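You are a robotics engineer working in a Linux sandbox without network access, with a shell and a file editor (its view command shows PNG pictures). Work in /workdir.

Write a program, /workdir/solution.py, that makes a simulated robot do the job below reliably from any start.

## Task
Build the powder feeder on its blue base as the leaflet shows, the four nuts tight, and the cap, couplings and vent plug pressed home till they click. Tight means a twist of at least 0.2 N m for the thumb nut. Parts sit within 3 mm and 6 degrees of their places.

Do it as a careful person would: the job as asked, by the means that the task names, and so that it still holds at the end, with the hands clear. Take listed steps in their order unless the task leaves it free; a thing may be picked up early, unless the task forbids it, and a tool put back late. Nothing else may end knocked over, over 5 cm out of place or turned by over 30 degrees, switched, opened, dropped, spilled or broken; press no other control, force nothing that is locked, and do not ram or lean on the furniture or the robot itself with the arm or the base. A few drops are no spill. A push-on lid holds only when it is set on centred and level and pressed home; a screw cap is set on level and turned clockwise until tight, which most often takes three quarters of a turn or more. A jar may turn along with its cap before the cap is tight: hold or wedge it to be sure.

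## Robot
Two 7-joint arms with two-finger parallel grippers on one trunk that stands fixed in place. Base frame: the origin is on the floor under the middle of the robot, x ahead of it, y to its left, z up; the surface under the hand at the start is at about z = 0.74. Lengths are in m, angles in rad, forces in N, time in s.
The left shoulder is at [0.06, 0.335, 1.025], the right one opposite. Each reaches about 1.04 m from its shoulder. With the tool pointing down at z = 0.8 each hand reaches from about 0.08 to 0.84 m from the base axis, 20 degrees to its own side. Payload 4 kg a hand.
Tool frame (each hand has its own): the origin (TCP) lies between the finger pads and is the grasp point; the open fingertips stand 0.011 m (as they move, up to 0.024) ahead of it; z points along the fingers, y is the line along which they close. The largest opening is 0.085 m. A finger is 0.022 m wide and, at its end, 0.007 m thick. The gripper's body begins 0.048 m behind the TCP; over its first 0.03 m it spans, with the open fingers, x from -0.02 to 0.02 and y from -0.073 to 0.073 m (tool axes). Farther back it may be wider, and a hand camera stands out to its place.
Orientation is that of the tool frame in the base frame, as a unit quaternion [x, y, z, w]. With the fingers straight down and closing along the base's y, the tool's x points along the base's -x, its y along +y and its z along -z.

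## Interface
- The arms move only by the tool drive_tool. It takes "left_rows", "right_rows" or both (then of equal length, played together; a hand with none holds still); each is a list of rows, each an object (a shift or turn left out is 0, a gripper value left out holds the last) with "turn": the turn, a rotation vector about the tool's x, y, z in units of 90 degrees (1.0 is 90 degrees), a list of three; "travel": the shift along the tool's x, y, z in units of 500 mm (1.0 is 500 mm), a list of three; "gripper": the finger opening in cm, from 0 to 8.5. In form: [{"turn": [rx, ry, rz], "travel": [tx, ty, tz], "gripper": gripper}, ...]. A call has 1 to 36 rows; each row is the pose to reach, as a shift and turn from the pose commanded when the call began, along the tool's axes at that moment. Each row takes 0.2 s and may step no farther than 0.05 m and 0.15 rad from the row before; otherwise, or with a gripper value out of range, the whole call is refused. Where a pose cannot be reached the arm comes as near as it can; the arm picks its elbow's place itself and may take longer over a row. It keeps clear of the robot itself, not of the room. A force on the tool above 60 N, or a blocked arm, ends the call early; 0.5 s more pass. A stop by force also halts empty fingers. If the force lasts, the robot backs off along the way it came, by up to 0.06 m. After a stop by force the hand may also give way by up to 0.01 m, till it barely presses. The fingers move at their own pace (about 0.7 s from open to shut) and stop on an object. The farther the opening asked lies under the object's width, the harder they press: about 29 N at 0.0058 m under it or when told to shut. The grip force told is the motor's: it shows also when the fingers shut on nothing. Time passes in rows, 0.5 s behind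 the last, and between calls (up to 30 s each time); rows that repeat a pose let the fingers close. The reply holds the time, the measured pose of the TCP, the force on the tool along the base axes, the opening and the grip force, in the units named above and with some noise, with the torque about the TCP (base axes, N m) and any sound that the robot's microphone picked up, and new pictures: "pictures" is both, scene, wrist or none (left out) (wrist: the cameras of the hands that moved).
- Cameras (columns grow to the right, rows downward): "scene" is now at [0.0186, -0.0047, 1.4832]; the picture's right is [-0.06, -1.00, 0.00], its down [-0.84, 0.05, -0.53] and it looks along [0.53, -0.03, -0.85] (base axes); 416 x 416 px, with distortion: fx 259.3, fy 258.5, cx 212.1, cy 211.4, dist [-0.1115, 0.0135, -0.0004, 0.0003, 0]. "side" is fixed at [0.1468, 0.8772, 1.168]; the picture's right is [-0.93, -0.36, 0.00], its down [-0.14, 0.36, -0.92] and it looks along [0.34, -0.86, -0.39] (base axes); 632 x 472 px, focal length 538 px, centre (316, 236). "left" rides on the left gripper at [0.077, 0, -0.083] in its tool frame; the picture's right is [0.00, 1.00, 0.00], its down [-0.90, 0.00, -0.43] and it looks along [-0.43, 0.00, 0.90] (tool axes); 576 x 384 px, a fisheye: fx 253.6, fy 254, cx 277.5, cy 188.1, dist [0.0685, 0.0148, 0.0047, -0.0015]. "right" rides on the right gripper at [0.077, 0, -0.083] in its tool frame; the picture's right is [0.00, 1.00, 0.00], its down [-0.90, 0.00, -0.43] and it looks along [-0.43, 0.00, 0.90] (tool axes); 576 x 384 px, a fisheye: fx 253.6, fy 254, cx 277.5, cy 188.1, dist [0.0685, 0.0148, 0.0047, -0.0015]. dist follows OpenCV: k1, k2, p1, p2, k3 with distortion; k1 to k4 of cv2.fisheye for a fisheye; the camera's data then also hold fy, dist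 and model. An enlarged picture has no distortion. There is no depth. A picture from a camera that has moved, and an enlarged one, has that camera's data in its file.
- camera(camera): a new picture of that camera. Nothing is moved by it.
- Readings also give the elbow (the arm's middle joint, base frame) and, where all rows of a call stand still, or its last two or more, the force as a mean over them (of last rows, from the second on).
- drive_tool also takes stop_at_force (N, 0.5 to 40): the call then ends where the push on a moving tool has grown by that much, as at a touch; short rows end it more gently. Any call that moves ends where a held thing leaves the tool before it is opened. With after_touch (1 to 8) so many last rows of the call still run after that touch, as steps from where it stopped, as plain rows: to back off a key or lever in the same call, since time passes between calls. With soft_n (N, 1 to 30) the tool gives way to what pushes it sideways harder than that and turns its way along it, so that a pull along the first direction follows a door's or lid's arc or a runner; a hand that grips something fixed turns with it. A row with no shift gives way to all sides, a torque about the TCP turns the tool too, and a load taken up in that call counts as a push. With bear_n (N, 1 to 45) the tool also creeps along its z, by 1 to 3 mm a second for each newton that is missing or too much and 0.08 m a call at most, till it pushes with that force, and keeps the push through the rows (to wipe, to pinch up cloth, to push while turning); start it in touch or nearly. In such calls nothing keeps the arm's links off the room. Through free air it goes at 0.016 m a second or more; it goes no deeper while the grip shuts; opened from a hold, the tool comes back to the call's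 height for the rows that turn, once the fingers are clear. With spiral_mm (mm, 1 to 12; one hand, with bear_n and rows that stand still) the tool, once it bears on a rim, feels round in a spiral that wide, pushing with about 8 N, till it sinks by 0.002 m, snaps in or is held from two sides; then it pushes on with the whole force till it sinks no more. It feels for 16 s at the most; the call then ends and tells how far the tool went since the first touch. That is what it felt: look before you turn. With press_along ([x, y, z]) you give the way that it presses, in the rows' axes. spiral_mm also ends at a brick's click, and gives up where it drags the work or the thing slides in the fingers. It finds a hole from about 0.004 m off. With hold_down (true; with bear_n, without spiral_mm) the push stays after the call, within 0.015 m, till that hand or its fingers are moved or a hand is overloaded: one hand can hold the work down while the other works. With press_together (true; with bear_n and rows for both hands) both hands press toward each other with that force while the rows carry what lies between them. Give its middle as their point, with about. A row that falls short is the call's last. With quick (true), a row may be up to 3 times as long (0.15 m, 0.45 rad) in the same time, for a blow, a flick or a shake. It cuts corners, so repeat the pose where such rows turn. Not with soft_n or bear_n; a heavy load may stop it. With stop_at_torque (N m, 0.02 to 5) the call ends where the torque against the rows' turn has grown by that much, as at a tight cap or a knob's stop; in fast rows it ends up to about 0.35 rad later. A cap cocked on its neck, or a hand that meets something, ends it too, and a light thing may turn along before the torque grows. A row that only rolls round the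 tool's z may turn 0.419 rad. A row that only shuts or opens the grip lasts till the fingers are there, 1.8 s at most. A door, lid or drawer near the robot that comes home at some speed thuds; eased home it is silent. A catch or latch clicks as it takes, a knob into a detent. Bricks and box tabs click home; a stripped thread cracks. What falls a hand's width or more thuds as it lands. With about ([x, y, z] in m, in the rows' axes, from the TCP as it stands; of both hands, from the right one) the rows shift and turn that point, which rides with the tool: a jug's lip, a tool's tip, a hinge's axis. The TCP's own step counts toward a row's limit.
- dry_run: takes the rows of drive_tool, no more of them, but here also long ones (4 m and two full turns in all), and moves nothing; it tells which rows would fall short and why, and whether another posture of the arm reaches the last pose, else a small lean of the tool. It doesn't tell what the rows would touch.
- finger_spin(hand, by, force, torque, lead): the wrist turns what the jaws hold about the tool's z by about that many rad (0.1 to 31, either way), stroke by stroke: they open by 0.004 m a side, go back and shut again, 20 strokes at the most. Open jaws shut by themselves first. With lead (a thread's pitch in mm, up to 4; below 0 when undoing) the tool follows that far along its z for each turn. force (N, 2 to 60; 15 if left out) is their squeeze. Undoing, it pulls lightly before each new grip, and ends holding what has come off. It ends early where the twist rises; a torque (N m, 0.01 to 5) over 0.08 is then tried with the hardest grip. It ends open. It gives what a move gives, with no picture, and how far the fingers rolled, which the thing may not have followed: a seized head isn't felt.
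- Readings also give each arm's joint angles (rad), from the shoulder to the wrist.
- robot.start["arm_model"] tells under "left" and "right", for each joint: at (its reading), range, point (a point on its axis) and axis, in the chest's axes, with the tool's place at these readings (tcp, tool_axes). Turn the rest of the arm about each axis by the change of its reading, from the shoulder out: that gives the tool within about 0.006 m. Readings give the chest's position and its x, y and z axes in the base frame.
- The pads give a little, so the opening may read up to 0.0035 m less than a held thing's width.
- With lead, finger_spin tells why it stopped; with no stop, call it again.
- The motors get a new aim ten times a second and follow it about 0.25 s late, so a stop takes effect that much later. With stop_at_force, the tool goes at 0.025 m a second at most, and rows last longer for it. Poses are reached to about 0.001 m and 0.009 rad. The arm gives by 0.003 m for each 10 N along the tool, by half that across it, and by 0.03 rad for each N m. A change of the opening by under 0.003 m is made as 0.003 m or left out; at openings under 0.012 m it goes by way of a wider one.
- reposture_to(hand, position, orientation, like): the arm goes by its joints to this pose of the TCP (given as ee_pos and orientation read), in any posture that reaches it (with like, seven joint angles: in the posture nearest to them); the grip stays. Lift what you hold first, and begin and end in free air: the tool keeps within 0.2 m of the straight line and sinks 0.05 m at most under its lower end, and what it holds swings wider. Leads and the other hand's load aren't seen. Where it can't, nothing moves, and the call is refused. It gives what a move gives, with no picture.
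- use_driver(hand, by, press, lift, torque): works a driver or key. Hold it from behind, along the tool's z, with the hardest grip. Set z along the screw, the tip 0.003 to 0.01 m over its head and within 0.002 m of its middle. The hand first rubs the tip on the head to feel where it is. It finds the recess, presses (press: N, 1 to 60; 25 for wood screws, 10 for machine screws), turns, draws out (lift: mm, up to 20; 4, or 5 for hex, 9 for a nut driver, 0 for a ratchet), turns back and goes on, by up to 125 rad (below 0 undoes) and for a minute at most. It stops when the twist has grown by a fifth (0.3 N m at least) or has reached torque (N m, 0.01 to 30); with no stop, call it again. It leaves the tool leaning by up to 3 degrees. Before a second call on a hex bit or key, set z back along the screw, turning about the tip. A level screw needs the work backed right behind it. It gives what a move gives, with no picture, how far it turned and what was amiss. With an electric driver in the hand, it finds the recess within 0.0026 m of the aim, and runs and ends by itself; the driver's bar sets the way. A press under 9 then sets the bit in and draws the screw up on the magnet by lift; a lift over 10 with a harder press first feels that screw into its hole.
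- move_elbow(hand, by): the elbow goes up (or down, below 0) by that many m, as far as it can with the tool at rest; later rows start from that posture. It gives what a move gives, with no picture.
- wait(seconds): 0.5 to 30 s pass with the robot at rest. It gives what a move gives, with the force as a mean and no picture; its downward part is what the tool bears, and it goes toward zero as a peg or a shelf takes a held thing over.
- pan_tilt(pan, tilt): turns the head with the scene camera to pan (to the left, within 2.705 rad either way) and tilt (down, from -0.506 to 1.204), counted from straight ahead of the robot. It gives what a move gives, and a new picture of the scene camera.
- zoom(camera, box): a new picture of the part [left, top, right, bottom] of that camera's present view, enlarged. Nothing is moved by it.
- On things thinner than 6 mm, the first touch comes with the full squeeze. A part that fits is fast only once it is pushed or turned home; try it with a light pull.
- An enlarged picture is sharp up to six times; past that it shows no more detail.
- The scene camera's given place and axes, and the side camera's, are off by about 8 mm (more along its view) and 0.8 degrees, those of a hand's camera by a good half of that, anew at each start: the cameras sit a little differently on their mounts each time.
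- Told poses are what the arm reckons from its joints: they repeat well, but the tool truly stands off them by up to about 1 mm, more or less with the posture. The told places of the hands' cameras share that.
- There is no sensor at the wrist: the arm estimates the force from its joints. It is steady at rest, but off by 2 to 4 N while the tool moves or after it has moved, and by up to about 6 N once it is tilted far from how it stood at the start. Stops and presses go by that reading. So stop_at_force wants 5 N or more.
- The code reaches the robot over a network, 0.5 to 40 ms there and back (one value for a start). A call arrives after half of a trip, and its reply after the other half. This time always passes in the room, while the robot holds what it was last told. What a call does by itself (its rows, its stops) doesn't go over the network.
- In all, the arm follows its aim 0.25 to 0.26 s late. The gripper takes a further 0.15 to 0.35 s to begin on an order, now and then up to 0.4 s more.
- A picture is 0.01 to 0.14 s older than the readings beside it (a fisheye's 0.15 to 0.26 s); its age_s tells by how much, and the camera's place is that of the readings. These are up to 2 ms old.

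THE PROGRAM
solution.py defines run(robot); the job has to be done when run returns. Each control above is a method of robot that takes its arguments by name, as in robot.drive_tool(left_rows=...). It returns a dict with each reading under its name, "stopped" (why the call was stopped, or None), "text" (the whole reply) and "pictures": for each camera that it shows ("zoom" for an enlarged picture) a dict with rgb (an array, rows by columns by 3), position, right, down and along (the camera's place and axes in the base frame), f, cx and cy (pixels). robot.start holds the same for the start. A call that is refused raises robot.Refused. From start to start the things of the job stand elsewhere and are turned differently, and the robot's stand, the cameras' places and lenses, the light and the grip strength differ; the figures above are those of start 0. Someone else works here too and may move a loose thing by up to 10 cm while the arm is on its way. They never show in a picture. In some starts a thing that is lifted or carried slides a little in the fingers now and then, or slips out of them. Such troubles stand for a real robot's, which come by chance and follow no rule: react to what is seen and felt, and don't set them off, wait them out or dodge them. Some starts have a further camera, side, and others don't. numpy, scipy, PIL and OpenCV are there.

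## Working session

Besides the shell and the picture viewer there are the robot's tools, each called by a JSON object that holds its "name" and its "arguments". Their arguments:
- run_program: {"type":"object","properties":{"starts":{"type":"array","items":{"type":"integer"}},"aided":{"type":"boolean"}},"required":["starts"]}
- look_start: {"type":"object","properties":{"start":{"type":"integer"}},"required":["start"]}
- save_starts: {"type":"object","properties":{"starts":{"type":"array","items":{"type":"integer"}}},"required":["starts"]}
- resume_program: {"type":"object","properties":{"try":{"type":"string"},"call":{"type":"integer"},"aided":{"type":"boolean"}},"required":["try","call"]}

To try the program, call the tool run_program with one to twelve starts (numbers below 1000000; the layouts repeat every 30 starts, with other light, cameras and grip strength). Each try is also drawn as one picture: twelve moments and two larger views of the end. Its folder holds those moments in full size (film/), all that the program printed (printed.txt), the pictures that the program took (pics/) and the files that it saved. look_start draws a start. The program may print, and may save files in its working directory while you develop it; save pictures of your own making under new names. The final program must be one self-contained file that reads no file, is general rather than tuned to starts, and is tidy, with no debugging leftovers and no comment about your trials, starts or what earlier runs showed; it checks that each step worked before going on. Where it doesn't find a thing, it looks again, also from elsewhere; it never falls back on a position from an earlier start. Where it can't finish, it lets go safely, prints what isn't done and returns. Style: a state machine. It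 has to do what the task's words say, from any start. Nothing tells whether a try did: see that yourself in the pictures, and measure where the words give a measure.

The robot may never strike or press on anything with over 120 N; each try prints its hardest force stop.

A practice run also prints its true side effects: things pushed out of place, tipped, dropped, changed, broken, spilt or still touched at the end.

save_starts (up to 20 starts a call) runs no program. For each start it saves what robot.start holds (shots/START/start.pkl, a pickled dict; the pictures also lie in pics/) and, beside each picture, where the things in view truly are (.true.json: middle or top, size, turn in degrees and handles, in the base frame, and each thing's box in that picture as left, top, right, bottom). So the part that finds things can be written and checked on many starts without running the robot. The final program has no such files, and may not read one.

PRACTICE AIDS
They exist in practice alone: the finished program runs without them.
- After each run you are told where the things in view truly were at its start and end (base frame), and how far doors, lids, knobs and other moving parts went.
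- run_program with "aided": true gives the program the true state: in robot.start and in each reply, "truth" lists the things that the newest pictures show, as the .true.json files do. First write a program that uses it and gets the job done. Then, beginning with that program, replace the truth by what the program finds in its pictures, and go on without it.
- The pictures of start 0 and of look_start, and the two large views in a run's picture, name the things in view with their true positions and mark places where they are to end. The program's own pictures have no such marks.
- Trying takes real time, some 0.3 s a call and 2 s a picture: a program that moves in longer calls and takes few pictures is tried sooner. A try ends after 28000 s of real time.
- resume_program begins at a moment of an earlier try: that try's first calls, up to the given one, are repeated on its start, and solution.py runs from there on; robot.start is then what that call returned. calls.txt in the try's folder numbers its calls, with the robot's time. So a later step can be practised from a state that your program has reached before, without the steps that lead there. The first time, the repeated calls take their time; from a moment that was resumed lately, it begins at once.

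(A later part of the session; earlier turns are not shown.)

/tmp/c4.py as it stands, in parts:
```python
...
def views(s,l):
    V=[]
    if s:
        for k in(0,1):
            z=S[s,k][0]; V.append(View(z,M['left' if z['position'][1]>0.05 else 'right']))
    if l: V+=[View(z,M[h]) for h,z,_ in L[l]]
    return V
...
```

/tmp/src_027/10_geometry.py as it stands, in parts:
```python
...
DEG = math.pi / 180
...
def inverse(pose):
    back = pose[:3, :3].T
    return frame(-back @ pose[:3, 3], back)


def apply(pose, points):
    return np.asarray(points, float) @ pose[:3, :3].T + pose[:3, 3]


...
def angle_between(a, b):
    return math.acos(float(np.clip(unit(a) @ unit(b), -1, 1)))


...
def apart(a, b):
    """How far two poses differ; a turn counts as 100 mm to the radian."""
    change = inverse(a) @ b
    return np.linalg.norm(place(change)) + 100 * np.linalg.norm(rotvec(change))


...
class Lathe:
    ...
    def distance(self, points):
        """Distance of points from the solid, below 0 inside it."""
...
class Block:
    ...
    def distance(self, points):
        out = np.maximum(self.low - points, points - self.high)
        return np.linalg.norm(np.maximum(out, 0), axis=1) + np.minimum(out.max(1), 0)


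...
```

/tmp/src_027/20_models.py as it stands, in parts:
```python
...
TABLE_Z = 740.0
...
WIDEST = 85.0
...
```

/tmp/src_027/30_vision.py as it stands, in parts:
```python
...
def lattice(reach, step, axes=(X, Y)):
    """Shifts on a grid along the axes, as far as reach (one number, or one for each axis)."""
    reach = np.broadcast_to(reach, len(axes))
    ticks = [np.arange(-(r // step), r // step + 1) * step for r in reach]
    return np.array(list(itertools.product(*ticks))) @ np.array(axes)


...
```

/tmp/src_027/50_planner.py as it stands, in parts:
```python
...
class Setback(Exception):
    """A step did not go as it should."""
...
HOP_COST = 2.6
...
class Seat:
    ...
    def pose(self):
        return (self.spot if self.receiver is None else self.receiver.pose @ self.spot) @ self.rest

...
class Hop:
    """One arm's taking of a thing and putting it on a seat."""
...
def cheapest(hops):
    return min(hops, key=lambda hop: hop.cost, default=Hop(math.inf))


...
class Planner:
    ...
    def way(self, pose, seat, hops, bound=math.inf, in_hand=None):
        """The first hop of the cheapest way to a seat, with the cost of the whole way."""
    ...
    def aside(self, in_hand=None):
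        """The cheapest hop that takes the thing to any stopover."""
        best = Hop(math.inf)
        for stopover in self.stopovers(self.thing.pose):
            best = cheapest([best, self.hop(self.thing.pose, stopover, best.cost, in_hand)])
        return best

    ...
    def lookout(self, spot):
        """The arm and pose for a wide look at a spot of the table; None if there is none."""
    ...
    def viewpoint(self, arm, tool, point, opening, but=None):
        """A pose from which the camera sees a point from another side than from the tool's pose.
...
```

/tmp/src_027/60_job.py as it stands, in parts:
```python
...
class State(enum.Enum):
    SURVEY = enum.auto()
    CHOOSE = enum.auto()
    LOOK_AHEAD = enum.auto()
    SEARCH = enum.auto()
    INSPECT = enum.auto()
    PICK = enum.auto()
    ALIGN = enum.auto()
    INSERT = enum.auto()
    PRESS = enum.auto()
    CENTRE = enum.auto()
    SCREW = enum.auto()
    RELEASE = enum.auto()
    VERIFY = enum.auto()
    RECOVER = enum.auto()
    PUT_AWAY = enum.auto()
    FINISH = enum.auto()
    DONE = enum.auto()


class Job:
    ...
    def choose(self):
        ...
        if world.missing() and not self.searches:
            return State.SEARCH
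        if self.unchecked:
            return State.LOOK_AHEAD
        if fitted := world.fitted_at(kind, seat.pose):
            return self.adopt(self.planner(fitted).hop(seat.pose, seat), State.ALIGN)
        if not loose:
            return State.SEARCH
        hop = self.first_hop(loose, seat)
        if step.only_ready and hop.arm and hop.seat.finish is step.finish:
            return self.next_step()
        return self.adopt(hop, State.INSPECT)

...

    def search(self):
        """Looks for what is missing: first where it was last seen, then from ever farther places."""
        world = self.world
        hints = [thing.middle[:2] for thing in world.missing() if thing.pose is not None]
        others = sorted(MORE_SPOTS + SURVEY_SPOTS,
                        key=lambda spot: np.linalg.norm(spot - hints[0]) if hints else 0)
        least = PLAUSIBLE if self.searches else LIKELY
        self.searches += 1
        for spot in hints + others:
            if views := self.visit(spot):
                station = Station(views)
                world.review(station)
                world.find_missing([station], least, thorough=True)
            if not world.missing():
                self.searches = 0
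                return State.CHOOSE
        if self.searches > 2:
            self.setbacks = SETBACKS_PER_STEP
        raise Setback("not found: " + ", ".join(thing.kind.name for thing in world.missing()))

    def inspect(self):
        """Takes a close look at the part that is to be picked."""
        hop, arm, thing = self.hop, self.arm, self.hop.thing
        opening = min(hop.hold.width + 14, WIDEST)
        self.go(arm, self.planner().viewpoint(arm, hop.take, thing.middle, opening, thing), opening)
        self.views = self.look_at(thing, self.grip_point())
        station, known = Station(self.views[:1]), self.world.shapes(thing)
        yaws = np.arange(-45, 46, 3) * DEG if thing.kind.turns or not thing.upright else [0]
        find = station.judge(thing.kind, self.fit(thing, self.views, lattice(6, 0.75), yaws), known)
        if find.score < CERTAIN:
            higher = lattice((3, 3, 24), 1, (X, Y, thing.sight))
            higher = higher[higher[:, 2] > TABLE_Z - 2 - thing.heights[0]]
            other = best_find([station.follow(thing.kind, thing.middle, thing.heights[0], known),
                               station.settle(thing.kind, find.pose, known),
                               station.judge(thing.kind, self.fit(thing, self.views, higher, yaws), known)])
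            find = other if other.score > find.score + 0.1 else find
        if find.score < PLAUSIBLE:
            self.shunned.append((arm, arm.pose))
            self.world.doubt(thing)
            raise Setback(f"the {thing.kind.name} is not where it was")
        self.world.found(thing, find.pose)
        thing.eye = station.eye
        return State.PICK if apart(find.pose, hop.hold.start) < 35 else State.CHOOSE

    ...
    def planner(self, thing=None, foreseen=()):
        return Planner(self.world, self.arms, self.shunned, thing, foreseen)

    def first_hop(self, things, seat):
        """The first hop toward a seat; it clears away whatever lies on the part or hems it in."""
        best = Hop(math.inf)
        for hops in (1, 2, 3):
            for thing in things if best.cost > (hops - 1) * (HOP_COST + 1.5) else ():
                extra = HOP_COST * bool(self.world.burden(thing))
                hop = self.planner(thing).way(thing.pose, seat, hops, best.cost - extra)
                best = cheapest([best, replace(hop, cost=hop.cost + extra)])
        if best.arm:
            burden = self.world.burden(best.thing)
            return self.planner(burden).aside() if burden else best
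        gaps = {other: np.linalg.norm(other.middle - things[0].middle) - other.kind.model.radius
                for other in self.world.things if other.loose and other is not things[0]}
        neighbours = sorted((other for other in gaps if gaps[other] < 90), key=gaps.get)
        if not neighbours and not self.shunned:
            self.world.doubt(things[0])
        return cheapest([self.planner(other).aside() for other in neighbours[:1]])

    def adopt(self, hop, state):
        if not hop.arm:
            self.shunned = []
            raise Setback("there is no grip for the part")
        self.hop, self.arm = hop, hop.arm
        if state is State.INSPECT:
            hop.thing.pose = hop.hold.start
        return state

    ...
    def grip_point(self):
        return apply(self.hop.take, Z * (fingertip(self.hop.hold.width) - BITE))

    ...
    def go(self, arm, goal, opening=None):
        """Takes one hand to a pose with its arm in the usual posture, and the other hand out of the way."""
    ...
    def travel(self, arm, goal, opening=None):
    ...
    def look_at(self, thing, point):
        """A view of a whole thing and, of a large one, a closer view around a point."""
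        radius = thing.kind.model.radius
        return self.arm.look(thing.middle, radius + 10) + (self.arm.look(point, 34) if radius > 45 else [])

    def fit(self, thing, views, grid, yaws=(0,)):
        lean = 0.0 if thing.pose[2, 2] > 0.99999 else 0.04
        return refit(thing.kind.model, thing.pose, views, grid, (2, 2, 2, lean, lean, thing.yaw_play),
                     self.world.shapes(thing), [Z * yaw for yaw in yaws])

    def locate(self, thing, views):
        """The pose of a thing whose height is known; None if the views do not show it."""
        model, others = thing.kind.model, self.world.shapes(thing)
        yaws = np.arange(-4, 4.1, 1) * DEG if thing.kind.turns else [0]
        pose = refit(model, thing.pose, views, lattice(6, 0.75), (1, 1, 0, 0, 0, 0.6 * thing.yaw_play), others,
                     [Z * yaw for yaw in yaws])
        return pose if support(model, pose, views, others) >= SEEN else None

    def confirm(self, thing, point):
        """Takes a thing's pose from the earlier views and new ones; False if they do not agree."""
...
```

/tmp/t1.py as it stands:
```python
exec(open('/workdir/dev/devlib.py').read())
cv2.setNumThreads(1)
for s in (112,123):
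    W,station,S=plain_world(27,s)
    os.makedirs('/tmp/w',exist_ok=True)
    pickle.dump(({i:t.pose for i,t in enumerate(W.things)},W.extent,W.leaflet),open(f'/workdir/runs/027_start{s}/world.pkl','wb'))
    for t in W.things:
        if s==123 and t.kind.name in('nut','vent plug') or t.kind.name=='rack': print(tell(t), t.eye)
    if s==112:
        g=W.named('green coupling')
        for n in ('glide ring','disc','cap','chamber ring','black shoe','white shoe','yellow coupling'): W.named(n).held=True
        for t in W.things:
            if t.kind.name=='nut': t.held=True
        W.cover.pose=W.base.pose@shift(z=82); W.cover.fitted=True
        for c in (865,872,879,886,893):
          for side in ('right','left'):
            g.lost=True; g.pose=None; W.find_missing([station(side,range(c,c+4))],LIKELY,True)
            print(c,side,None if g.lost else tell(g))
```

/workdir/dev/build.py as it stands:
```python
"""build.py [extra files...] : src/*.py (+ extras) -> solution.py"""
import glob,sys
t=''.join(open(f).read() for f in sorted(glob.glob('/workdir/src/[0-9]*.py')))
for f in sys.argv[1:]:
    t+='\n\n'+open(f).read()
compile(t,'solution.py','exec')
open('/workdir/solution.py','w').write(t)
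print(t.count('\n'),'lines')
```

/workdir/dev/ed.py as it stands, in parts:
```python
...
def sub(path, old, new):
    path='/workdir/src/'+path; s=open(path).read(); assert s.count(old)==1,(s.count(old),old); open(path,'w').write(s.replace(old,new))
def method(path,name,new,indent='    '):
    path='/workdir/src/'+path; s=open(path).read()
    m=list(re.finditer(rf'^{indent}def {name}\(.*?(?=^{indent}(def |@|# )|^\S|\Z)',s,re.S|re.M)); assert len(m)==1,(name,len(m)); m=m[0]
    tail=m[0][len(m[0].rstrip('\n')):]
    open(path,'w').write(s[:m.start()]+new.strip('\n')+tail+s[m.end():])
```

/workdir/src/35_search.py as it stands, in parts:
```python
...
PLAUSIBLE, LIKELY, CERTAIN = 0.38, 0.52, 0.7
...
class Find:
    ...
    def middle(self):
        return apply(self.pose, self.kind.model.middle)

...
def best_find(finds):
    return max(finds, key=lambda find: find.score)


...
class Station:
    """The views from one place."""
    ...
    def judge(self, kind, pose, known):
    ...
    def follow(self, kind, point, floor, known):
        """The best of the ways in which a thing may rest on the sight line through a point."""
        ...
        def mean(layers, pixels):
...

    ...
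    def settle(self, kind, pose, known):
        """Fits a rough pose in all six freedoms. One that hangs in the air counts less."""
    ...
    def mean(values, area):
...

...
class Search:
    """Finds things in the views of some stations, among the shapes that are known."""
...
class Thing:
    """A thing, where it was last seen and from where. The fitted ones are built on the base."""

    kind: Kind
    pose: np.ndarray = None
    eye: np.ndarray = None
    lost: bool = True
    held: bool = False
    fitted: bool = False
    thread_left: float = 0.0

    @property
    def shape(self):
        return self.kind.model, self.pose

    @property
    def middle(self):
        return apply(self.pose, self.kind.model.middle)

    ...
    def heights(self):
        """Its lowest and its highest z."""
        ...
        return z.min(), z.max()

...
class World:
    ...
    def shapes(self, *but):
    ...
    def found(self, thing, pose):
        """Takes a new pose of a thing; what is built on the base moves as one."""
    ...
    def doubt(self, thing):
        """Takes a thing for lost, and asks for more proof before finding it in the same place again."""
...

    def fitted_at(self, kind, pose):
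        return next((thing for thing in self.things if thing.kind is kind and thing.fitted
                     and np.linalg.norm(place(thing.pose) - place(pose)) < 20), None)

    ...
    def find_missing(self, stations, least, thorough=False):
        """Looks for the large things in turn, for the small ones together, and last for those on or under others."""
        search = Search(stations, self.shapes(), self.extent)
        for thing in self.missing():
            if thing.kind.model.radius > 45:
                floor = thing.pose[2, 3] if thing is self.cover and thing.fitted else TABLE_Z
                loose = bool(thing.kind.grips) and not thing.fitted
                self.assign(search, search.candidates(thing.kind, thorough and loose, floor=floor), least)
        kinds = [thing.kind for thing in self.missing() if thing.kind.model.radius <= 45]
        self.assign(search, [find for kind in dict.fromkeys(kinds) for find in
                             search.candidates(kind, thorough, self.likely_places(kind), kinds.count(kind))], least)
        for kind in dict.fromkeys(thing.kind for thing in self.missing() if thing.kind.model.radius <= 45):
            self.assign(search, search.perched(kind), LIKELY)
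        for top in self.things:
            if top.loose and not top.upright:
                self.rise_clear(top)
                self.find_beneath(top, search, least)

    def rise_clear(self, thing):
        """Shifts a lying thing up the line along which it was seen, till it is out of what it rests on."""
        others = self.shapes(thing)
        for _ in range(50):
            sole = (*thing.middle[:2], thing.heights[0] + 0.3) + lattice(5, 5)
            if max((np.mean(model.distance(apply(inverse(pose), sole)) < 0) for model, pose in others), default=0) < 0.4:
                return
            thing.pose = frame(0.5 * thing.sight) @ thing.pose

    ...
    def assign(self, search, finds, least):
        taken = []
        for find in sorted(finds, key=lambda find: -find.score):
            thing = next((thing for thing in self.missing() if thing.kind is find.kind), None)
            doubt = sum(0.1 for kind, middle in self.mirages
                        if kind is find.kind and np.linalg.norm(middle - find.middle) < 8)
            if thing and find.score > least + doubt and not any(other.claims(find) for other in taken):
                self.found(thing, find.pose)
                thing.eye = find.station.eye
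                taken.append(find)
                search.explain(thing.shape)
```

```bash
cd /workdir && cat > /tmp/e2.py <<'EOF'
exec(open('/workdir/dev/ed.py').read())
f='35_search.py'
sub(f,'''    fitted: bool = False
    thread_left''','''    fitted: bool = False
    examined: bool = False
    thread_left''')
sub(f,'''                thing.eye = find.station.eye
''','''                thing.eye, thing.examined = find.station.eye, False
''')
sub(f,'''            if max((np.mean(model.distance(apply(inverse(pose), sole)) < 0) for model, pose in others), default=0) < 0.4:
''','''            if all(np.mean(model.distance(apply(inverse(pose), sole)) < 0) < 0.4 for model, pose in others):
''')
sub(f,'''    def fitted_at(self, kind, pose):
''','''    def neighbours(self, thing):
        """The loose things that may be in the way of a hand at this one, the nearest first."""
        gaps = {other: np.linalg.norm(other.middle - thing.middle) - other.kind.model.radius
                for other in self.things if other.loose and other is not thing}
        return sorted((other for other in gaps if gaps[other] < 90), key=gaps.get)

    def fitted_at(self, kind, pose):
''')
f='60_job.py'
sub(f,'''    SEARCH = enum.auto()
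''','''    MAKE_ROOM = enum.auto()
    SEARCH = enum.auto()
''')
sub(f,'''        if step.only_ready and hop.arm and hop.seat.finish is step.finish:
''','''        if not hop.arm:
            return State.MAKE_ROOM
        if step.only_ready and hop.seat.finish is step.finish:
''')
sub(f,'''    def search(self):
''','''    def make_room(self):
        """Measures anew a part that has no grip, and then clears away what hems it in."""
        part = next(thing for thing in self.world.things if thing.loose and thing.kind.name == self.steps[0].part)
        for thing in [part, *self.world.neighbours(part)]:
            if thing is not part and (hop := self.planner(thing).aside()).arm:
                return self.adopt(hop, State.INSPECT)
            if not thing.examined:
                self.examine(thing)
                return State.CHOOSE
        self.world.doubt(part)
        raise Setback(f"there is no grip for the {part.kind.name}")

    def search(self):
''')
method(f,'inspect','''
    def inspect(self):
        """Takes a close look at the part that is to be picked."""
        hop = self.hop
        self.measure(hop.thing, hop.take, self.grip_point(), min(hop.hold.width + 14, WIDEST))
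        return State.PICK if apart(hop.thing.pose, hop.hold.start) < 35 else State.CHOOSE
''')
method(f,'first_hop','''
    def first_hop(self, things, seat):
        """The first hop toward a seat; it clears away whatever lies on the part."""
        best = Hop(math.inf)
        for hops in (1, 2, 3):
            for thing in things if best.cost > (hops - 1) * (HOP_COST + 1.5) else ():
                extra = HOP_COST * bool(self.world.burden(thing))
                hop = self.planner(thing).way(thing.pose, seat, hops, best.cost - extra)
                best = cheapest([best, replace(hop, cost=hop.cost + extra)])
        burden = best.arm and self.world.burden(best.thing)
        return self.planner(burden).aside() if burden else best
''')
sub(f,'''    def locate(self, thing, views):
''','''    def measure(self, thing, tool, point, opening):
        """Finds a loose thing's pose from close by, and from another side than from the tool's pose."""
        self.go(self.arm, self.planner().viewpoint(self.arm, tool, thing.middle, opening, thing), opening)
        self.views = self.look_at(thing, point)
        station, known = Station(self.views[:1]), self.world.shapes(thing)
        yaws = np.arange(-45, 46, 3) * DEG if thing.kind.turns or not thing.upright else [0]
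        find = station.judge(thing.kind, self.fit(thing, self.views, lattice(6, 0.75), yaws), known)
        if find.score < CERTAIN:
            higher = lattice((3, 3, 24), 1, (X, Y, thing.sight))
            higher = higher[higher[:, 2] > TABLE_Z - 2 - thing.heights[0]]
            other = best_find([station.follow(thing.kind, thing.middle, thing.heights[0], known),
                               station.settle(thing.kind, find.pose, known),
                               station.judge(thing.kind, self.fit(thing, self.views, higher, yaws), known)])
            find = other if other.score > find.score + 0.1 else find
        if find.score < PLAUSIBLE:
            self.shunned.append((self.arm, self.arm.pose))
            self.world.doubt(thing)
            raise Setback(f"the {thing.kind.name} is not where it was")
        self.world.found(thing, find.pose)
        thing.eye = station.eye

    def examine(self, thing):
        """Measures a loose thing from two sides, with whichever hand gets a view of it."""
        thing.examined, lookout = True, self.planner().lookout(thing.middle[:2])
        if lookout is None:
            raise Setback(f"the {thing.kind.name} is out of reach")
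        self.arm, pose = lookout
        self.measure(thing, pose, thing.middle, WIDEST)
        self.travel(self.arm, self.planner().viewpoint(self.arm, self.arm.pose, thing.middle, WIDEST, thing))
        if not self.confirm(thing, thing.middle):
            self.world.doubt(thing)
            raise Setback(f"the {thing.kind.name} is not seen where it was")
        self.world.rise_clear(thing)

    def locate(self, thing, views):
''')
f='35_search.py'
sub(f,'''        for top in self.things:
            if top.loose and not top.upright:
                self.rise_clear(top)
''','''        for top in self.things:
            if top.loose and not top.upright:
                self.rise_clear(top)
''')
sub(f,'''        for _ in range(50):
            sole''','''        for _ in range(0 if thing.upright else 50):
            sole''')
EOF
python /tmp/e2.py && python dev/lint.py; cat dev/t_survey.py; cat dev/hooks.py | head -80; cat dev/drops.py
```

```text
unused? __len__
unused? survey
unused? choose
unused? look_ahead
unused? inspect
unused? align
unused? insert
unused? screw
unused? verify
unused? recover
unused? put_away
unused local edges {'eye'}
"""offline: the survey detector on logged surveys; args RUN:START ..."""
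exec(open('/workdir/dev/devlib.py').read())
cv2.setNumThreads(1)
_as=World.assign
def assign(self,search,finds,least):
    _as(self,search,finds,least)
    for t in self.things:
        for f in finds:
            if f.pose is t.pose: t.score=f.score
World.assign=assign
for a in sys.argv[1:]:
    run,s=map(int,a.split(':'))
    if run<17: V=load_survey(s,run); S=stations_of(V)
    else:
        t1=next(float(l.split()[1][:-1]) for l in open(f'/workdir/runs/{run:03d}_start{s}/log.txt') if ' mount left' in l)
        S=[st for st in stations_of([v for _,_,v in run_views(run,s,0,t1) if abs(v.eye[2]-1145)<80 or 1]) if len(st.views)>=4]
        S=[Station(st.views[:4]) for st in S][:8]
    t0=time.time(); W=World(); W.extent=table_extent(S); W.leaflet=find_leaflet(S); lf=W.leaflet
    W.find_missing(S,PLAUSIBLE); T=truth(s)
    print('==',a,len(S),'leaflet',None if lf is None else place(lf)[:2],'%.1fs'%(time.time()-t0),' '.join('%.0f'%(100*getattr(t,'score',0)) for t in W.things),flush=True)
    nn=0
    for th in W.things:
        k=th.kind
        if th.pose is None: print('   ',k.name,'NONE'); continue
        c=th.middle; tt=[t for t in T if TNAME[t['name']]==k.name]; lean=angle_between(th.pose[:3,2],Z)/DEG
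        e=min([(np.linalg.norm(1000*np.array(t['centre'][:2])-c[:2]),wrap(heading(th.pose)-t['yaw']*DEG,2*math.pi/max(k.turns,1))/DEG if k.turns else 0) for t in tt],default=(0,0))
        bad=e[0]>4 or abs(e[1])>10
        if k.name=='nut' and bad: nn+=1; bad=nn>1
        if bad or getattr(th,'score',0)<.55 or (lean>1)!=(k.name.split()[-1] in('coupling','plug')) or th.heights[0]>745: print(f'    {k.name:16s} {getattr(th,"score",0):.2f} {c} lean {lean:.0f} yaw {heading(th.pose)/DEG:.0f} err {e[0]:.1f} {e[1]:.0f}',flush=True)
# ---- development hooks
cv2.setNumThreads(1)
def desc(a, p):
    return 'd%.0f t%.0f s%.2f' % (np.linalg.norm(a.to_wrist(p)), np.sign(p[2, 0])*angle_between(p[:3, 2], -Z)/DEG, a.strain(p))
def mname(m):
    return next((k.name for k in KINDS.values() if k.model is m), 'pads')
_support = support
def support(model, pose, views, others=()):
    s = _support(model, pose, views, others); f = sys._getframe(1); who = f.f_code.co_name
    if who == 'evidence': return s
    if who in ('inspect', 'align', 'verify', 'confirm', 'measure_load', 'measure_nut', 'pick', 'check_feeder') and views:
        log(f' {who} {mname(model)} sup {s:.2f}', show(pose), f'eye {np.linalg.norm(views[0].eye-place(pose)):.0f} pts', sum(len(Outline(v, model, pose, others)) for v in views))
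        ims = [draw(v, [(model, pose)], others) for v in views[-2:]]
        Spy.k += 1; cv2.imwrite(f'd_{Spy.k:04d}_{Spy.n}_{who}_{mname(model).replace(" ", "")}.jpg', np.hstack(ims)[..., ::-1], [1, 80])
    return s
Spy.k = 0
_judge = Station.judge
def judge(self, kind, pose, known):
    r = _judge(self, kind, pose, known)
    if sys._getframe(1).f_code.co_name == 'inspect':
        log(f' inspect {kind.name} score {r.score:.2f}', show(pose), f'eye {np.linalg.norm(self.eye-place(pose)):.0f}')
        Spy.k += 1; cv2.imwrite(f'd_{Spy.k:04d}_{Spy.n}_inspect_{kind.name.replace(" ", "")}.jpg', draw(self.views[0], [(kind.model, pose)], known)[..., ::-1], [1, 80])
    return r
Station.judge = judge
_assign = World.assign
def assign(self, search, finds, least):
    _assign(self, search, finds, least)
    for t in self.things:
        for f in finds:
            if f.pose is t.pose: log(f' found {t.kind.name} {f.score:.2f}', t.middle, 'lean %.0f yaw %.0f' % (angle_between(t.pose[:3, 2], Z)/DEG, heading(t.pose)/DEG))
World.assign = assign
class DevJob(Job):
    def run(self):
        for st in State:
            if st is not State.DONE: setattr(self, st.name.lower(), self.wrap(st.name, getattr(self, st.name.lower())))
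        Job.run(self)
    def wrap(self, name, f):
        def call():
            log(name, self.steps[0].part if self.steps else '', f'cpu {time.process_time():.0f}', 'swivel', *['%.0f' % (a.swivel()/DEG) for a in self.arms])
            try: return f()
            except (Setback, self.robot.Refused) as e:
                log('!!! SETBACK', name, self.steps[0].part if self.steps else '', e); raise
        return call
    def survey(self):
        r = Job.survey(self)
        for a in self.arms: log(' mount', a.side, '%.2f' % a.mount_support, place(a.mount)-place(TOLD_MOUNT), rotvec(a.mount@inverse(TOLD_MOUNT))/DEG)
        log(' table', *self.world.extent, 'leaflet', None if self.world.leaflet is None else place(self.world.leaflet), 'missing', [t.kind.name for t in self.world.missing()])
        pickle.dump(({i: t.pose for i, t in enumerate(self.world.things)}, self.world.extent, self.world.leaflet), open('world.pkl', 'wb'))
        pickle.dump({a.side: (a.mount, a.wood, a.camera_offset) for a in self.arms}, open('mounts.pkl', 'wb'))
        return r
    def adopt(s, hop, state):
        r = Job.adopt(s, hop, state); h = s.hop; pl = s.planner(h.thing); w = h.hold.width
        rooms = pl.room_at_work(h.take, w+4), pl.room_at_work(h.put, w+4)
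        log(f'>> {h.thing.kind.name} {h.arm.side[0]} {h.seat.finish.name} {"rack" if h.seat.receiver is s.world.rack else ""} c{h.cost:.1f} hc{h.hold.cost:.1f} w{w:.0f} | {desc(h.arm,h.take)} room {rooms[0]:.0f} | {desc(h.arm,h.put)} room {rooms[1]:.0f}')
        return r
    def note_load(s, held):
        old = s.hop.hold.held; Job.note_load(s, held)
        log(' load', place(held)-place(old), rotvec(held@inverse(old))/DEG)
    def sink(s, goal, heights):
        left = Job.sink(s, goal, heights); e = inverse(goal)@s.arm.pose
        log(f' sink left {left:.1f} xy', (place(s.arm.pose)-place(goal))[:2], 'rot', rotvec(e)/DEG)
        return left
def which_start(robot):
    return int(os.getcwd().split('start')[-1])
def prepare(job, start): pass
def run(robot):
    import resource, traceback
    start = which_start(robot); log('start', start, os.getcwd())
    job = DevJob(Spy(robot)); prepare(job, start)
    try: job.run()
    except Exception:
        log(traceback.format_exc()); raise
    finally: log('END cpu %.0f rss %d' % (time.process_time(), resource.getrusage(0).ru_maxrss/1024))
# practice only: opens the fingers during carries, to test the recovery
P_DROP=0.45
class Dropper(Spy):
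    row=None
    def drive_tool(s, **kw):
        f=Spy.__getattr__(s,'drive_tool'); key=next(k for k in kw if k.endswith('_rows')); rows=kw[key]
        if Dropper.row is None or not Dropper.job.holding() or len(rows)<5 or len(kw)>1: return f(**kw)
        k=min(Dropper.row,len(rows)-4); Dropper.row=None
        rows=[dict(r) for r in rows[:k+4]]; rows[k]['gripper']=min(Dropper.width+12,85)/10
        r=f(**{key:rows}); log('DROP at row',k,1000*np.array(r[key[:-4]+'ee_pos']))
        s.robot.wait(seconds=1.0)
        return {**f(**{key:[{'gripper':0}]}),'stopped':'dropped'}
def prepare(job, start):
    Dropper.job=job; rng=np.random.default_rng(start); spy=Dropper(job.robot.robot); job.robot=spy
    for a in job.arms: a.robot=spy
    job.steps=[s for i,s in enumerate(STEPS) if s.part!='nut' or i in (5,6,7,8)]
    pick,finish=job.pick,job.finish; count={}
    def my_pick():
        Dropper.row=None; r=pick(); t=job.hop.thing
        if count.get(t,0)<(2 if t.kind.model.radius>45 else 1) and rng.random()<P_DROP:
            count[t]=count.get(t,0)+1; Dropper.row,Dropper.width=int(rng.integers(2,12)),job.hop.hold.width
        return r
    def my_screw():
        job.hop.thing.fitted=True; return State.RELEASE
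    def my_finish():
        if not job.steps or job.holding() or not job.surveyed: return finish()
        w=job.world; gone=[t for t in w.missing() if t.kind.grips] or [t for t in w.things if t.kind.name==job.steps[0].part and t.loose][:1]
        log('!!! GAVE UP', job.steps[0].part, 'gone', [t.kind.name for t in gone]); print('GAVE UP',job.steps[0].part)
        names={job.steps[0].part}
        if names & {'cover','chamber ring'} or any(t.fitted for t in gone): return finish()
        for t in gone:
            if t.lost: w.things.remove(t)
            if t.kind.name!='nut': names.add(t.kind.name)
        for s in job.steps:
            if s.receiver in names: names.add(s.part)
        job.steps=[s for s in job.steps if s.part not in names]
        job.setbacks=job.rounds=job.searches=0; job.shunned=[]
        return State.CHOOSE
    job.pick,job.screw,job.finish=my_pick,my_screw,my_finish
```

```bash
cd /workdir && sed -i "s/f_code.co_name == 'inspect'/f_code.co_name == 'measure'/" dev/hooks.py && python dev/build.py && python dev/lint.py | tr '\n' ' '; python /tmp/t1.py 2>&1 | grep -v None
```

```text
2760 lines
unused? __len__ unused? survey unused? choose unused? look_ahead unused? make_room unused? inspect unused? align unused? insert unused? screw unused? verify unused? recover unused? put_away unused local edges {'eye'} rack            [ 705.84 -111.14  751.75] lean 0 yaw -0 z [740.  763.5] [ 637.71 -139.72 1146.81]
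865 right green coupling  [681.96 -67.77 771.47] lean 90 yaw 82 z [763.5  779.44]
865 left green coupling  [686.67 -69.85 771.47] lean 90 yaw 83 z [763.5  779.44]
872 right green coupling  [682.18 -67.82 771.47] lean 90 yaw 82 z [763.5  779.44]
872 left green coupling  [686.89 -70.01 773.06] lean 90 yaw 83 z [765.1  781.03]
879 right green coupling  [682.3  -67.68 771.23] lean 90 yaw 82 z [763.26 779.2 ]
879 left green coupling  [686.95 -69.89 771.41] lean 90 yaw 83 z [763.45 779.38]
886 right green coupling  [682.13 -67.71 771.49] lean 90 yaw 82 z [763.52 779.45]
886 left green coupling  [686.83 -70.   774.16] lean 90 yaw 83 z [766.19 782.12]
893 right green coupling  [676.4  -65.37 771.47] lean 90 yaw 83 z [763.5  779.44]
893 left green coupling  [682.21 -67.52 772.16] lean 90 yaw 83 z [764.19 780.13]
rack            [ 656.37 -309.91  751.75] lean 0 yaw 0 z [740.  763.5] [ 639.11 -430.17 1145.45]
nut             [ 525.93 -217.13  747.5 ] lean 0 yaw 0 z [740. 755.] [ 427.73 -140.87 1146.35]
nut             [ 748.39 -111.67  747.5 ] lean 0 yaw -0 z [740. 755.] [ 638.61 -139.67 1144.56]
nut             [ 514.68 -470.59  747.5 ] lean 0 yaw 0 z [740. 755.] [ 427.72 -430.66 1145.65]
nut             [ 394.64 -276.85  747.5 ] lean 0 yaw -0 z [740. 755.] [ 427.73 -140.87 1146.35]
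vent plug       [ 396.56 -277.26  763.94] lean 90 yaw 164 z [755.   772.89] [ 427.73 -140.87 1146.35]
```

```bash
cd /workdir && timeout 550 python dev/t_survey.py 19:33 23:63 21:24 21:26 21:27 21:28 21:29 21:30 19:41 24:72 2>&1 | tail -50
```

```text
== 19:33 8 leaflet [783. 240.] 37.4s 92 65 90 90 77 59 62 72 73 83 79 73 74 62 61 83 80 80 48 75 61
    nut              0.48 [ 394.56 -280.08  747.5 ] lean 0 yaw -0 err 144.0 0
    vent plug        0.61 [ 397.19 -280.12  763.94] lean 90 yaw 164 err 0.0 0
== 23:63 7 leaflet [780. 234.] 37.0s 92 70 92 92 78 67 67 77 78 84 84 80 80 72 68 88 87 82 49 84 0
    nut              0.49 [ 394.08 -278.14  747.5 ] lean 0 yaw -0 err 143.7 0
    vent plug NONE
== 21:24 7 leaflet [846. 252.] 25.5s 94 73 79 84 75 64 71 72 72 83 82 84 81 64 69 89 89 88 87 79 73
== 21:26 8 leaflet [696. 483.] 28.6s 93 75 76 84 77 71 74 67 70 78 83 72 76 69 66 85 81 74 73 68 64
== 21:27 8 leaflet [657. 309.] 30.3s 88 65 80 89 84 73 58 70 73 82 84 78 82 71 74 91 89 88 87 75 75
== 21:28 8 leaflet [789. 342.] 37.4s 93 72 87 89 74 63 68 77 72 84 83 75 74 73 70 86 84 83 49 75 69
    nut              0.49 [ 402.39 -218.58  747.5 ] lean 0 yaw 0 err 0.6 0
    vent plug        0.69 [ 404.09 -221.68  763.94] lean 90 yaw 96 err 0.0 0
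== 21:29 7 leaflet [831. 396.] 36.9s 90 73 85 93 85 60 72 63 68 77 80 73 78 81 71 86 85 85 83 77 71
== 21:30 7 leaflet [684. 177.] 19.9s 92 85 88 89 85 71 74 73 73 80 85 81 83 74 79 94 93 92 85 85 78
== 19:41 8 leaflet [660. 216.] 31.5s 93 81 83 88 84 70 70 76 75 70 85 95 83 72 75 92 90 86 56 78 69
    yellow coupling  0.75 [ 377.69 -341.    762.97] lean 90 yaw 106 err 0.0 0
== 24:72 8 leaflet [633. 438.] 36.6s 83 71 68 73 76 64 66 78 61 77 74 83 85 71 66 89 86 78 71 85 77
```

```bash
cd /workdir && cat > /tmp/t4.py <<'EOF'
import sys
src=open('/workdir/dev/t_survey.py').read()
head,tail=src.split('for a in sys.argv[1:]:')
exec(head)
_f=Station.follow
def follow(s,kind,point,floor,known):
    r=_f(s,kind,point,floor,known)
    if kind.name in('vent plug','yellow coupling'): print('   follow',sys._getframe(2).f_code.co_name,kind.name,s.eye.round(),point.round(),round(floor,1),r.middle.round(1),round(r.score,2),round(angle_between(r.pose[:3,2],Z)/DEG))
    return r
Station.follow=follow
_s=Search.sift
def sift(s,finds):
    r=_s(s,finds)
    if r and r[0].kind.name in('vent plug','nut'): print('   sift',r[0].kind.name,[(f.middle.round(),round(f.score,2)) for f in r])
    return r
Search.sift=sift
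exec('for a in sys.argv[1:]:'+tail)
EOF
python /tmp/t4.py 23:63 19:33 21:28
```

```text
   follow find_missing yellow coupling [ 427. -433. 1145.] [ 579. -504.  740.] 740.0 [ 574.9 -498.7  748. ] 0.65 90
   follow find_missing yellow coupling [ 637. -433. 1143.] [ 573. -504.  740.] 740.0 [ 574.8 -498.   748. ] 0.68 90
   follow find_missing yellow coupling [ 637. -143. 1144.] [ 750. -111.  740.] 740.0 [ 742.8 -114.7  755.1] 0.36 180
   follow find_missing yellow coupling [ 427. -143. 1145.] [ 528. -222.  740.] 740.0 [ 520.8 -216.1  755.1] 0.39 180
   follow find_missing yellow coupling [ 427. -433. 1145.] [ 516. -474.  740.] 740.0 [ 514.4 -473.2  748. ] 0.43 90
   follow find_missing yellow coupling [ 427. -433. 1145.] [ 528. -213.  740.] 740.0 [ 524.6 -217.5  748. ] 0.43 90
   follow find_missing yellow coupling [ 427. -433. 1145.] [ 507. -279.  740.] 740.0 [ 509.1 -278.5  755. ] 0.31 0
   follow find_missing yellow coupling [ 427. -433. 1145.] [ 522. -255.  740.] 740.0 [ 515.7 -262.6  755.1] 0.23 180
   follow find_missing yellow coupling [ 427. -143. 1145.] [ 504. -291.  740.] 740.0 [ 502.7 -293.   755.1] 0.29 180
   follow find_missing yellow coupling [ 427. -143. 1145.] [ 522. -315.  740.] 740.0 [ 514.7 -306.3  755.1] 0.2 180
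   follow find_missing yellow coupling [ 427. -433. 1145.] [ 390. -282.  740.] 740.0 [ 395.5 -278.3  748. ] 0.29 90
   follow find_missing yellow coupling [ 427. -143. 1145.] [ 393. -273.  740.] 740.0 [ 391.8 -274.   755. ] 0.33 0
   follow find_missing yellow coupling [ 637. -143. 1144.] [ 756. -324.  740.] 740.0 [ 755.9 -329.2  748. ] 0.28 90
   follow find_missing yellow coupling [ 637. -433. 1143.] [ 756. -315.  740.] 740.0 [ 747.9 -324.   755.1] 0.14 180
   sift nut [(array([ 747., -114.,  748.]), 0.87), (array([ 524., -219.,  748.]), 0.88), (array([ 514., -472.,  748.]), 0.82), (array([ 507., -276.,  754.]), 0.36), (array([ 516., -304.,  754.]), 0.25), (array([ 516., -266.,  754.]), 0.27), (array([ 393., -278.,  748.]), 0.49), (array([ 394., -278.,  748.]), 0.49), (array([ 576., -496.,  754.]), 0.34)]
   follow find_missing vent plug [ 637. -433. 1143.] [ 582. -309.  740.] 740.0 [ 582.1 -309.6  748.9] 0.45 90
   follow find_missing vent plug [ 427. -143. 1145.] [ 585. -315.  740.] 740.0 [ 580.6 -308.8  748.9] 0.54 90
   follow find_missing vent plug [ 427. -433. 1145.] [ 588. -309.  740.] 740.0 [ 582.2 -315.   748.9] 0.47 90
   follow find_missing vent plug [ 637. -143. 1144.] [ 588. -324.  740.] 740.0 [ 589.1 -313.2  748.9] 0.5 90
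   follow find_missing vent plug [ 427. -143. 1145.] [ 390. -285.  740.] 740.0 [ 393.6 -284.   748.9] 0.64 90
   follow find_missing vent plug [ 427. -143. 1145.] [417. -33. 740.] 740.0 [417.4 -39.7 751.5] 0.36 180
   follow find_missing vent plug [ 434.  161. 1155.] [423. -60. 740.] 740.0 [424.3 -51.6 748.9] 0.31 90
   follow find_missing vent plug [ 427. -433. 1145.] [ 393. -270.  740.] 740.0 [ 394.5 -272.8  748.9] 0.61 90
   follow find_missing vent plug [ 637. -143. 1144.] [ 591. -135.  740.] 740.0 [ 585.2 -131.8  751.5] 0.0 0
   follow find_missing vent plug [ 637. -143. 1144.] [ 579. -369.  740.] 740.0 [ 577.  -356.3  751.5] 0.31 180
   follow find_missing vent plug [ 637. -143. 1144.] [ 573. -351.  740.] 740.0 [ 569.4 -338.1  748.9] 0.39 90
   follow find_missing vent plug [ 434.  161. 1155.] [435. -30. 740.] 740.0 [442.2 -31.7 748.9] 0.15 90
   follow find_missing vent plug [ 637. -433. 1143.] [ 582. -375.  740.] 740.0 [ 587.  -381.2  748.9] 0.17 90
   follow find_missing vent plug [ 637. -143. 1144.] [ 651. -111.  740.] 740.0 [ 649.6 -109.5  748.9] 0.06 90
   sift vent plug [(array([ 582., -310.,  749.]), 0.41), (array([ 581., -309.,  749.]), 0.42), (array([ 582., -315.,  749.]), 0.34), (array([ 589., -313.,  749.]), 0.33), (array([ 394., -284.,  749.]), 0.45), (array([ 395., -273.,  749.]), 0.48), (array([ 569., -338.,  749.]), 0.05)]
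   follow find_missing vent plug [ 637. -143. 1144.] [ 681. -237.  740.] 763.5 [ 675.9 -228.1  775. ] 0.38 0
   follow find_missing vent plug [ 637. -433. 1143.] [ 681. -402.  740.] 763.5 [ 676.5 -404.5  775. ] 0.44 0
   follow find_missing vent plug [ 427. -143. 1145.] [ 606. -297.  740.] 763.5 [ 584.7 -284.   772.4] 0.25 90
   follow find_missing vent plug [ 434.  161. 1155.] [423. -60. 740.] 770.1 [425.6 -35.5 779. ] 0.31 90
   sift vent plug [(array([ 677., -405.,  775.]), 0.44)]
== 23:63 7 leaflet [780. 234.] 36.4s 92 70 92 92 78 67 67 77 78 84 84 80 80 72 68 88 87 82 49 84 0
    nut              0.49 [ 394.08 -278.14  747.5 ] lean 0 yaw -0 err 143.7 0
    vent plug NONE
   follow find_missing yellow coupling [ 641. -432. 1142.] [ 573. -504.  740.] 740.0 [ 576.1 -499.   748. ] 0.6 90
   follow find_missing yellow coupling [ 430. -142. 1143.] [ 528. -222.  740.] 740.0 [ 522.8 -217.2  755.1] 0.34 180
   follow find_missing yellow coupling [ 430. -432. 1143.] [ 579. -504.  740.] 740.0 [ 575.6 -499.9  748. ] 0.6 90
   follow find_missing yellow coupling [ 639. -142. 1144.] [ 750. -114.  740.] 740.0 [ 746.8 -121.1  755. ] 0.36 0
   follow find_missing yellow coupling [ 430. -432. 1143.] [ 516. -474.  740.] 740.0 [ 514.  -466.7  755. ] 0.4 0
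   follow find_missing yellow coupling [ 430. -432. 1143.] [ 528. -216.  740.] 740.0 [ 523.8 -220.3  748. ] 0.44 90
   follow find_missing yellow coupling [ 430. -432. 1143.] [ 507. -282.  740.] 740.0 [ 508.8 -280.7  755. ] 0.29 0
   follow find_missing yellow coupling [ 430. -432. 1143.] [ 522. -255.  740.] 740.0 [ 524.3 -250.4  748. ] 0.21 90
   follow find_missing yellow coupling [ 430. -142. 1143.] [ 507. -291.  740.] 740.0 [ 504.9 -295.   755.1] 0.24 180
   follow find_missing yellow coupling [ 430. -142. 1143.] [ 522. -318.  740.] 740.0 [ 515.3 -307.8  748. ] 0.2 90
   follow find_missing yellow coupling [ 430. -432. 1143.] [ 393. -285.  740.] 740.0 [ 392.4 -279.6  748. ] 0.22 90
   follow find_missing yellow coupling [ 430. -142. 1143.] [ 396. -276.  740.] 740.0 [ 393.5 -275.7  755. ] 0.3 0
   follow find_missing yellow coupling [ 639. -142. 1144.] [ 759. -324.  740.] 740.0 [ 758.1 -330.8  748. ] 0.24 90
   follow find_missing yellow coupling [ 641. -432. 1142.] [ 756. -315.  740.] 740.0 [ 749.4 -325.1  755.1] 0.12 180
   sift nut [(array([ 514., -473.,  748.]), 0.8), (array([ 749., -115.,  748.]), 0.8), (array([ 526., -220.,  748.]), 0.83), (array([ 395., -280.,  748.]), 0.48), (array([ 518., -307.,  754.]), 0.22), (array([ 395., -280.,  748.]), 0.48)]
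   follow find_missing vent plug [ 430. -432. 1143.] [ 588. -309.  740.] 740.0 [ 584.5 -314.2  748.9] 0.42 90
   follow find_missing vent plug [ 430. -142. 1143.] [ 588. -318.  740.] 740.0 [ 585.1 -313.   748.9] 0.5 90
   follow find_missing vent plug [ 641. -432. 1142.] [ 585. -306.  740.] 740.0 [ 587.1 -313.6  748.9] 0.5 90
   follow find_missing vent plug [ 639. -142. 1144.] [ 588. -324.  740.] 740.0 [ 591.7 -311.2  748.9] 0.62 90
   follow find_missing vent plug [ 430. -142. 1143.] [420. -36. 740.] 740.0 [419.1 -40.9 751.5] 0.34 180
   follow find_missing vent plug [ 430. -142. 1143.] [ 393. -288.  740.] 740.0 [ 395.4 -285.8  748.9] 0.7 90
   sift vent plug [(array([ 584., -314.,  749.]), 0.31), (array([ 585., -313.,  749.]), 0.41), (array([ 587., -314.,  749.]), 0.38), (array([ 592., -311.,  749.]), 0.37), (array([ 395., -286.,  749.]), 0.47)]
   follow find_missing vent plug [ 432.  156. 1148.] [426. -63. 740.] 772.3 [428.8 -33.6 781.3] 0.26 90
   follow find_missing vent plug [ 639. -142. 1144.] [ 681. -237.  740.] 763.5 [ 677.7 -231.6  772.4] 0.28 90
   follow find_missing vent plug [ 641. -432. 1142.] [ 681. -405.  740.] 763.5 [ 678.3 -405.   775. ] 0.44 0
   follow find_missing vent plug [ 430. -142. 1143.] [ 393. -288.  740.] 755.0 [ 397.2 -280.1  763.9] 0.72 90
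   sift vent plug [(array([ 678., -405.,  775.]), 0.44), (array([ 397., -280.,  764.]), 0.61)]
== 19:33 8 leaflet [783. 240.] 36.4s 92 65 90 90 77 59 62 72 73 83 79 73 74 62 61 83 80 80 48 75 61
    nut              0.48 [ 394.56 -280.08  747.5 ] lean 0 yaw -0 err 144.0 0
    vent plug        0.61 [ 397.19 -280.12  763.94] lean 90 yaw 164 err 0.0 0
   follow find_missing yellow coupling [ 640. -135. 1138.] [750. -39. 740.] 740.0 [745.4 -37.8 748. ] 0.66 90
   follow find_missing yellow coupling [ 640. -135. 1138.] [678. -27. 740.] 740.0 [678.4 -29.4 748. ] 0.32 90
   follow find_missing yellow coupling [ 427. -424. 1139.] [ 531. -318.  740.] 740.0 [ 526.7 -324.7  755.1] 0.35 180
   follow find_missing yellow coupling [ 428. -135. 1139.] [375.  63. 740.] 740.0 [378.4  50.5 755.1] 0.39 180
   follow find_missing yellow coupling [ 640.  163. 1140.] [678. -36. 740.] 740.0 [675.8 -29.2 748. ] 0.4 90
   follow find_missing yellow coupling [ 428. -135. 1139.] [ 531. -324.  740.] 740.0 [ 529.  -321.6  748. ] 0.4 90
   follow find_missing yellow coupling [ 430.  163. 1141.] [375.  51. 740.] 740.0 [378.5  60.1 755.1] 0.37 180
   follow find_missing yellow coupling [ 428. -135. 1139.] [ 477. -132.  740.] 740.0 [ 475.9 -128.2  755. ] 0.37 0
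   follow find_missing yellow coupling [ 640.  163. 1140.] [750. -45. 740.] 740.0 [745.5 -37.  748. ] 0.72 90
   sift nut [(array([ 472., -130.,  748.]), 0.42), (array([677., -31., 748.]), 0.83), (array([377.,  56., 748.]), 0.84), (array([ 530., -321.,  748.]), 0.86), (array([ 402., -219.,  748.]), 0.49), (array([ 402., -219.,  748.]), 0.49)]
   follow find_missing vent plug [ 639. -424. 1138.] [ 681. -414.  740.] 740.0 [ 671.3 -412.4  751.5] 0.5 0
   follow find_missing vent plug [ 428. -135. 1139.] [ 390. -162.  740.] 740.0 [ 392.1 -164.   748.9] 0.4 90
   follow find_missing vent plug [ 427. -424. 1139.] [ 390. -147.  740.] 740.0 [ 391.1 -154.9  748.9] 0.38 90
   follow find_missing vent plug [ 428. -135. 1139.] [ 402. -225.  740.] 740.0 [ 402.8 -225.1  748.9] 0.65 90
   follow find_missing vent plug [ 427. -424. 1139.] [ 402. -207.  740.] 740.0 [ 403.  -213.1  748.9] 0.57 90
   follow find_missing vent plug [ 640. -135. 1138.] [ 588. -165.  740.] 740.0 [ 589.7 -172.3  751.5] 0.28 180
   follow find_missing vent plug [ 640. -135. 1138.] [ 591. -189.  740.] 740.0 [ 593.8 -180.2  751.5] 0.26 0
   follow find_missing vent plug [ 640.  163. 1140.] [597.   3. 740.] 740.0 [600.6   7.9 751.5] 0.19 180
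   follow find_missing vent plug [ 640.  163. 1140.] [594.  63. 740.] 740.0 [600.1  57.1 751.5] 0.1 0
   follow find_missing vent plug [ 640. -135. 1138.] [597.  12. 740.] 740.0 [598.4  14.8 751.5] 0.23 180
   follow find_missing vent plug [ 640. -135. 1138.] [594.  63. 740.] 740.0 [589.4  56.  751.5] 0.0 0
   follow find_missing vent plug [ 639. -424. 1138.] [ 582. -195.  740.] 740.0 [ 589.5 -194.3  751.5] 0.21 180
   follow find_missing vent plug [ 640. -135. 1138.] [591.  87. 740.] 740.0 [587.8  87.8 751.5] 0.0 0
   follow find_missing vent plug [ 430.  163. 1141.] [381. -48. 740.] 740.0 [380.6 -39.4 748.9] 0.17 90
   sift vent plug [(array([ 671., -412.,  752.]), 0.5), (array([ 392., -164.,  749.]), 0.38), (array([ 403., -225.,  749.]), 0.46), (array([ 403., -213.,  749.]), 0.39)]
   follow find_missing vent plug [ 639. -424. 1138.] [ 684. -411.  740.] 775.7 [ 670.6 -414.8  787.2] 0.37 180
   follow find_missing vent plug [ 430.  163. 1141.] [423. 225. 740.] 750.0 [425.2 224.2 758.9] 0.3 90
   follow find_missing vent plug [ 427. -424. 1139.] [ 402. -207.  740.] 755.0 [ 404.1 -221.7  763.9] 0.71 90
   follow find_missing vent plug [ 430.  163. 1141.] [450. 270. 740.] 750.0 [449.3 261.6 761.5] 0.35 0
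   sift vent plug [(array([ 404., -222.,  764.]), 0.69)]
== 21:28 8 leaflet [789. 342.] 33.3s 93 72 87 89 74 63 68 77 72 84 83 75 74 73 70 86 84 83 49 75 69
    nut              0.49 [ 402.39 -218.58  747.5 ] lean 0 yaw 0 err 0.6 0
    vent plug        0.69 [ 404.09 -221.68  763.94] lean 90 yaw 96 err 0.0 0
```

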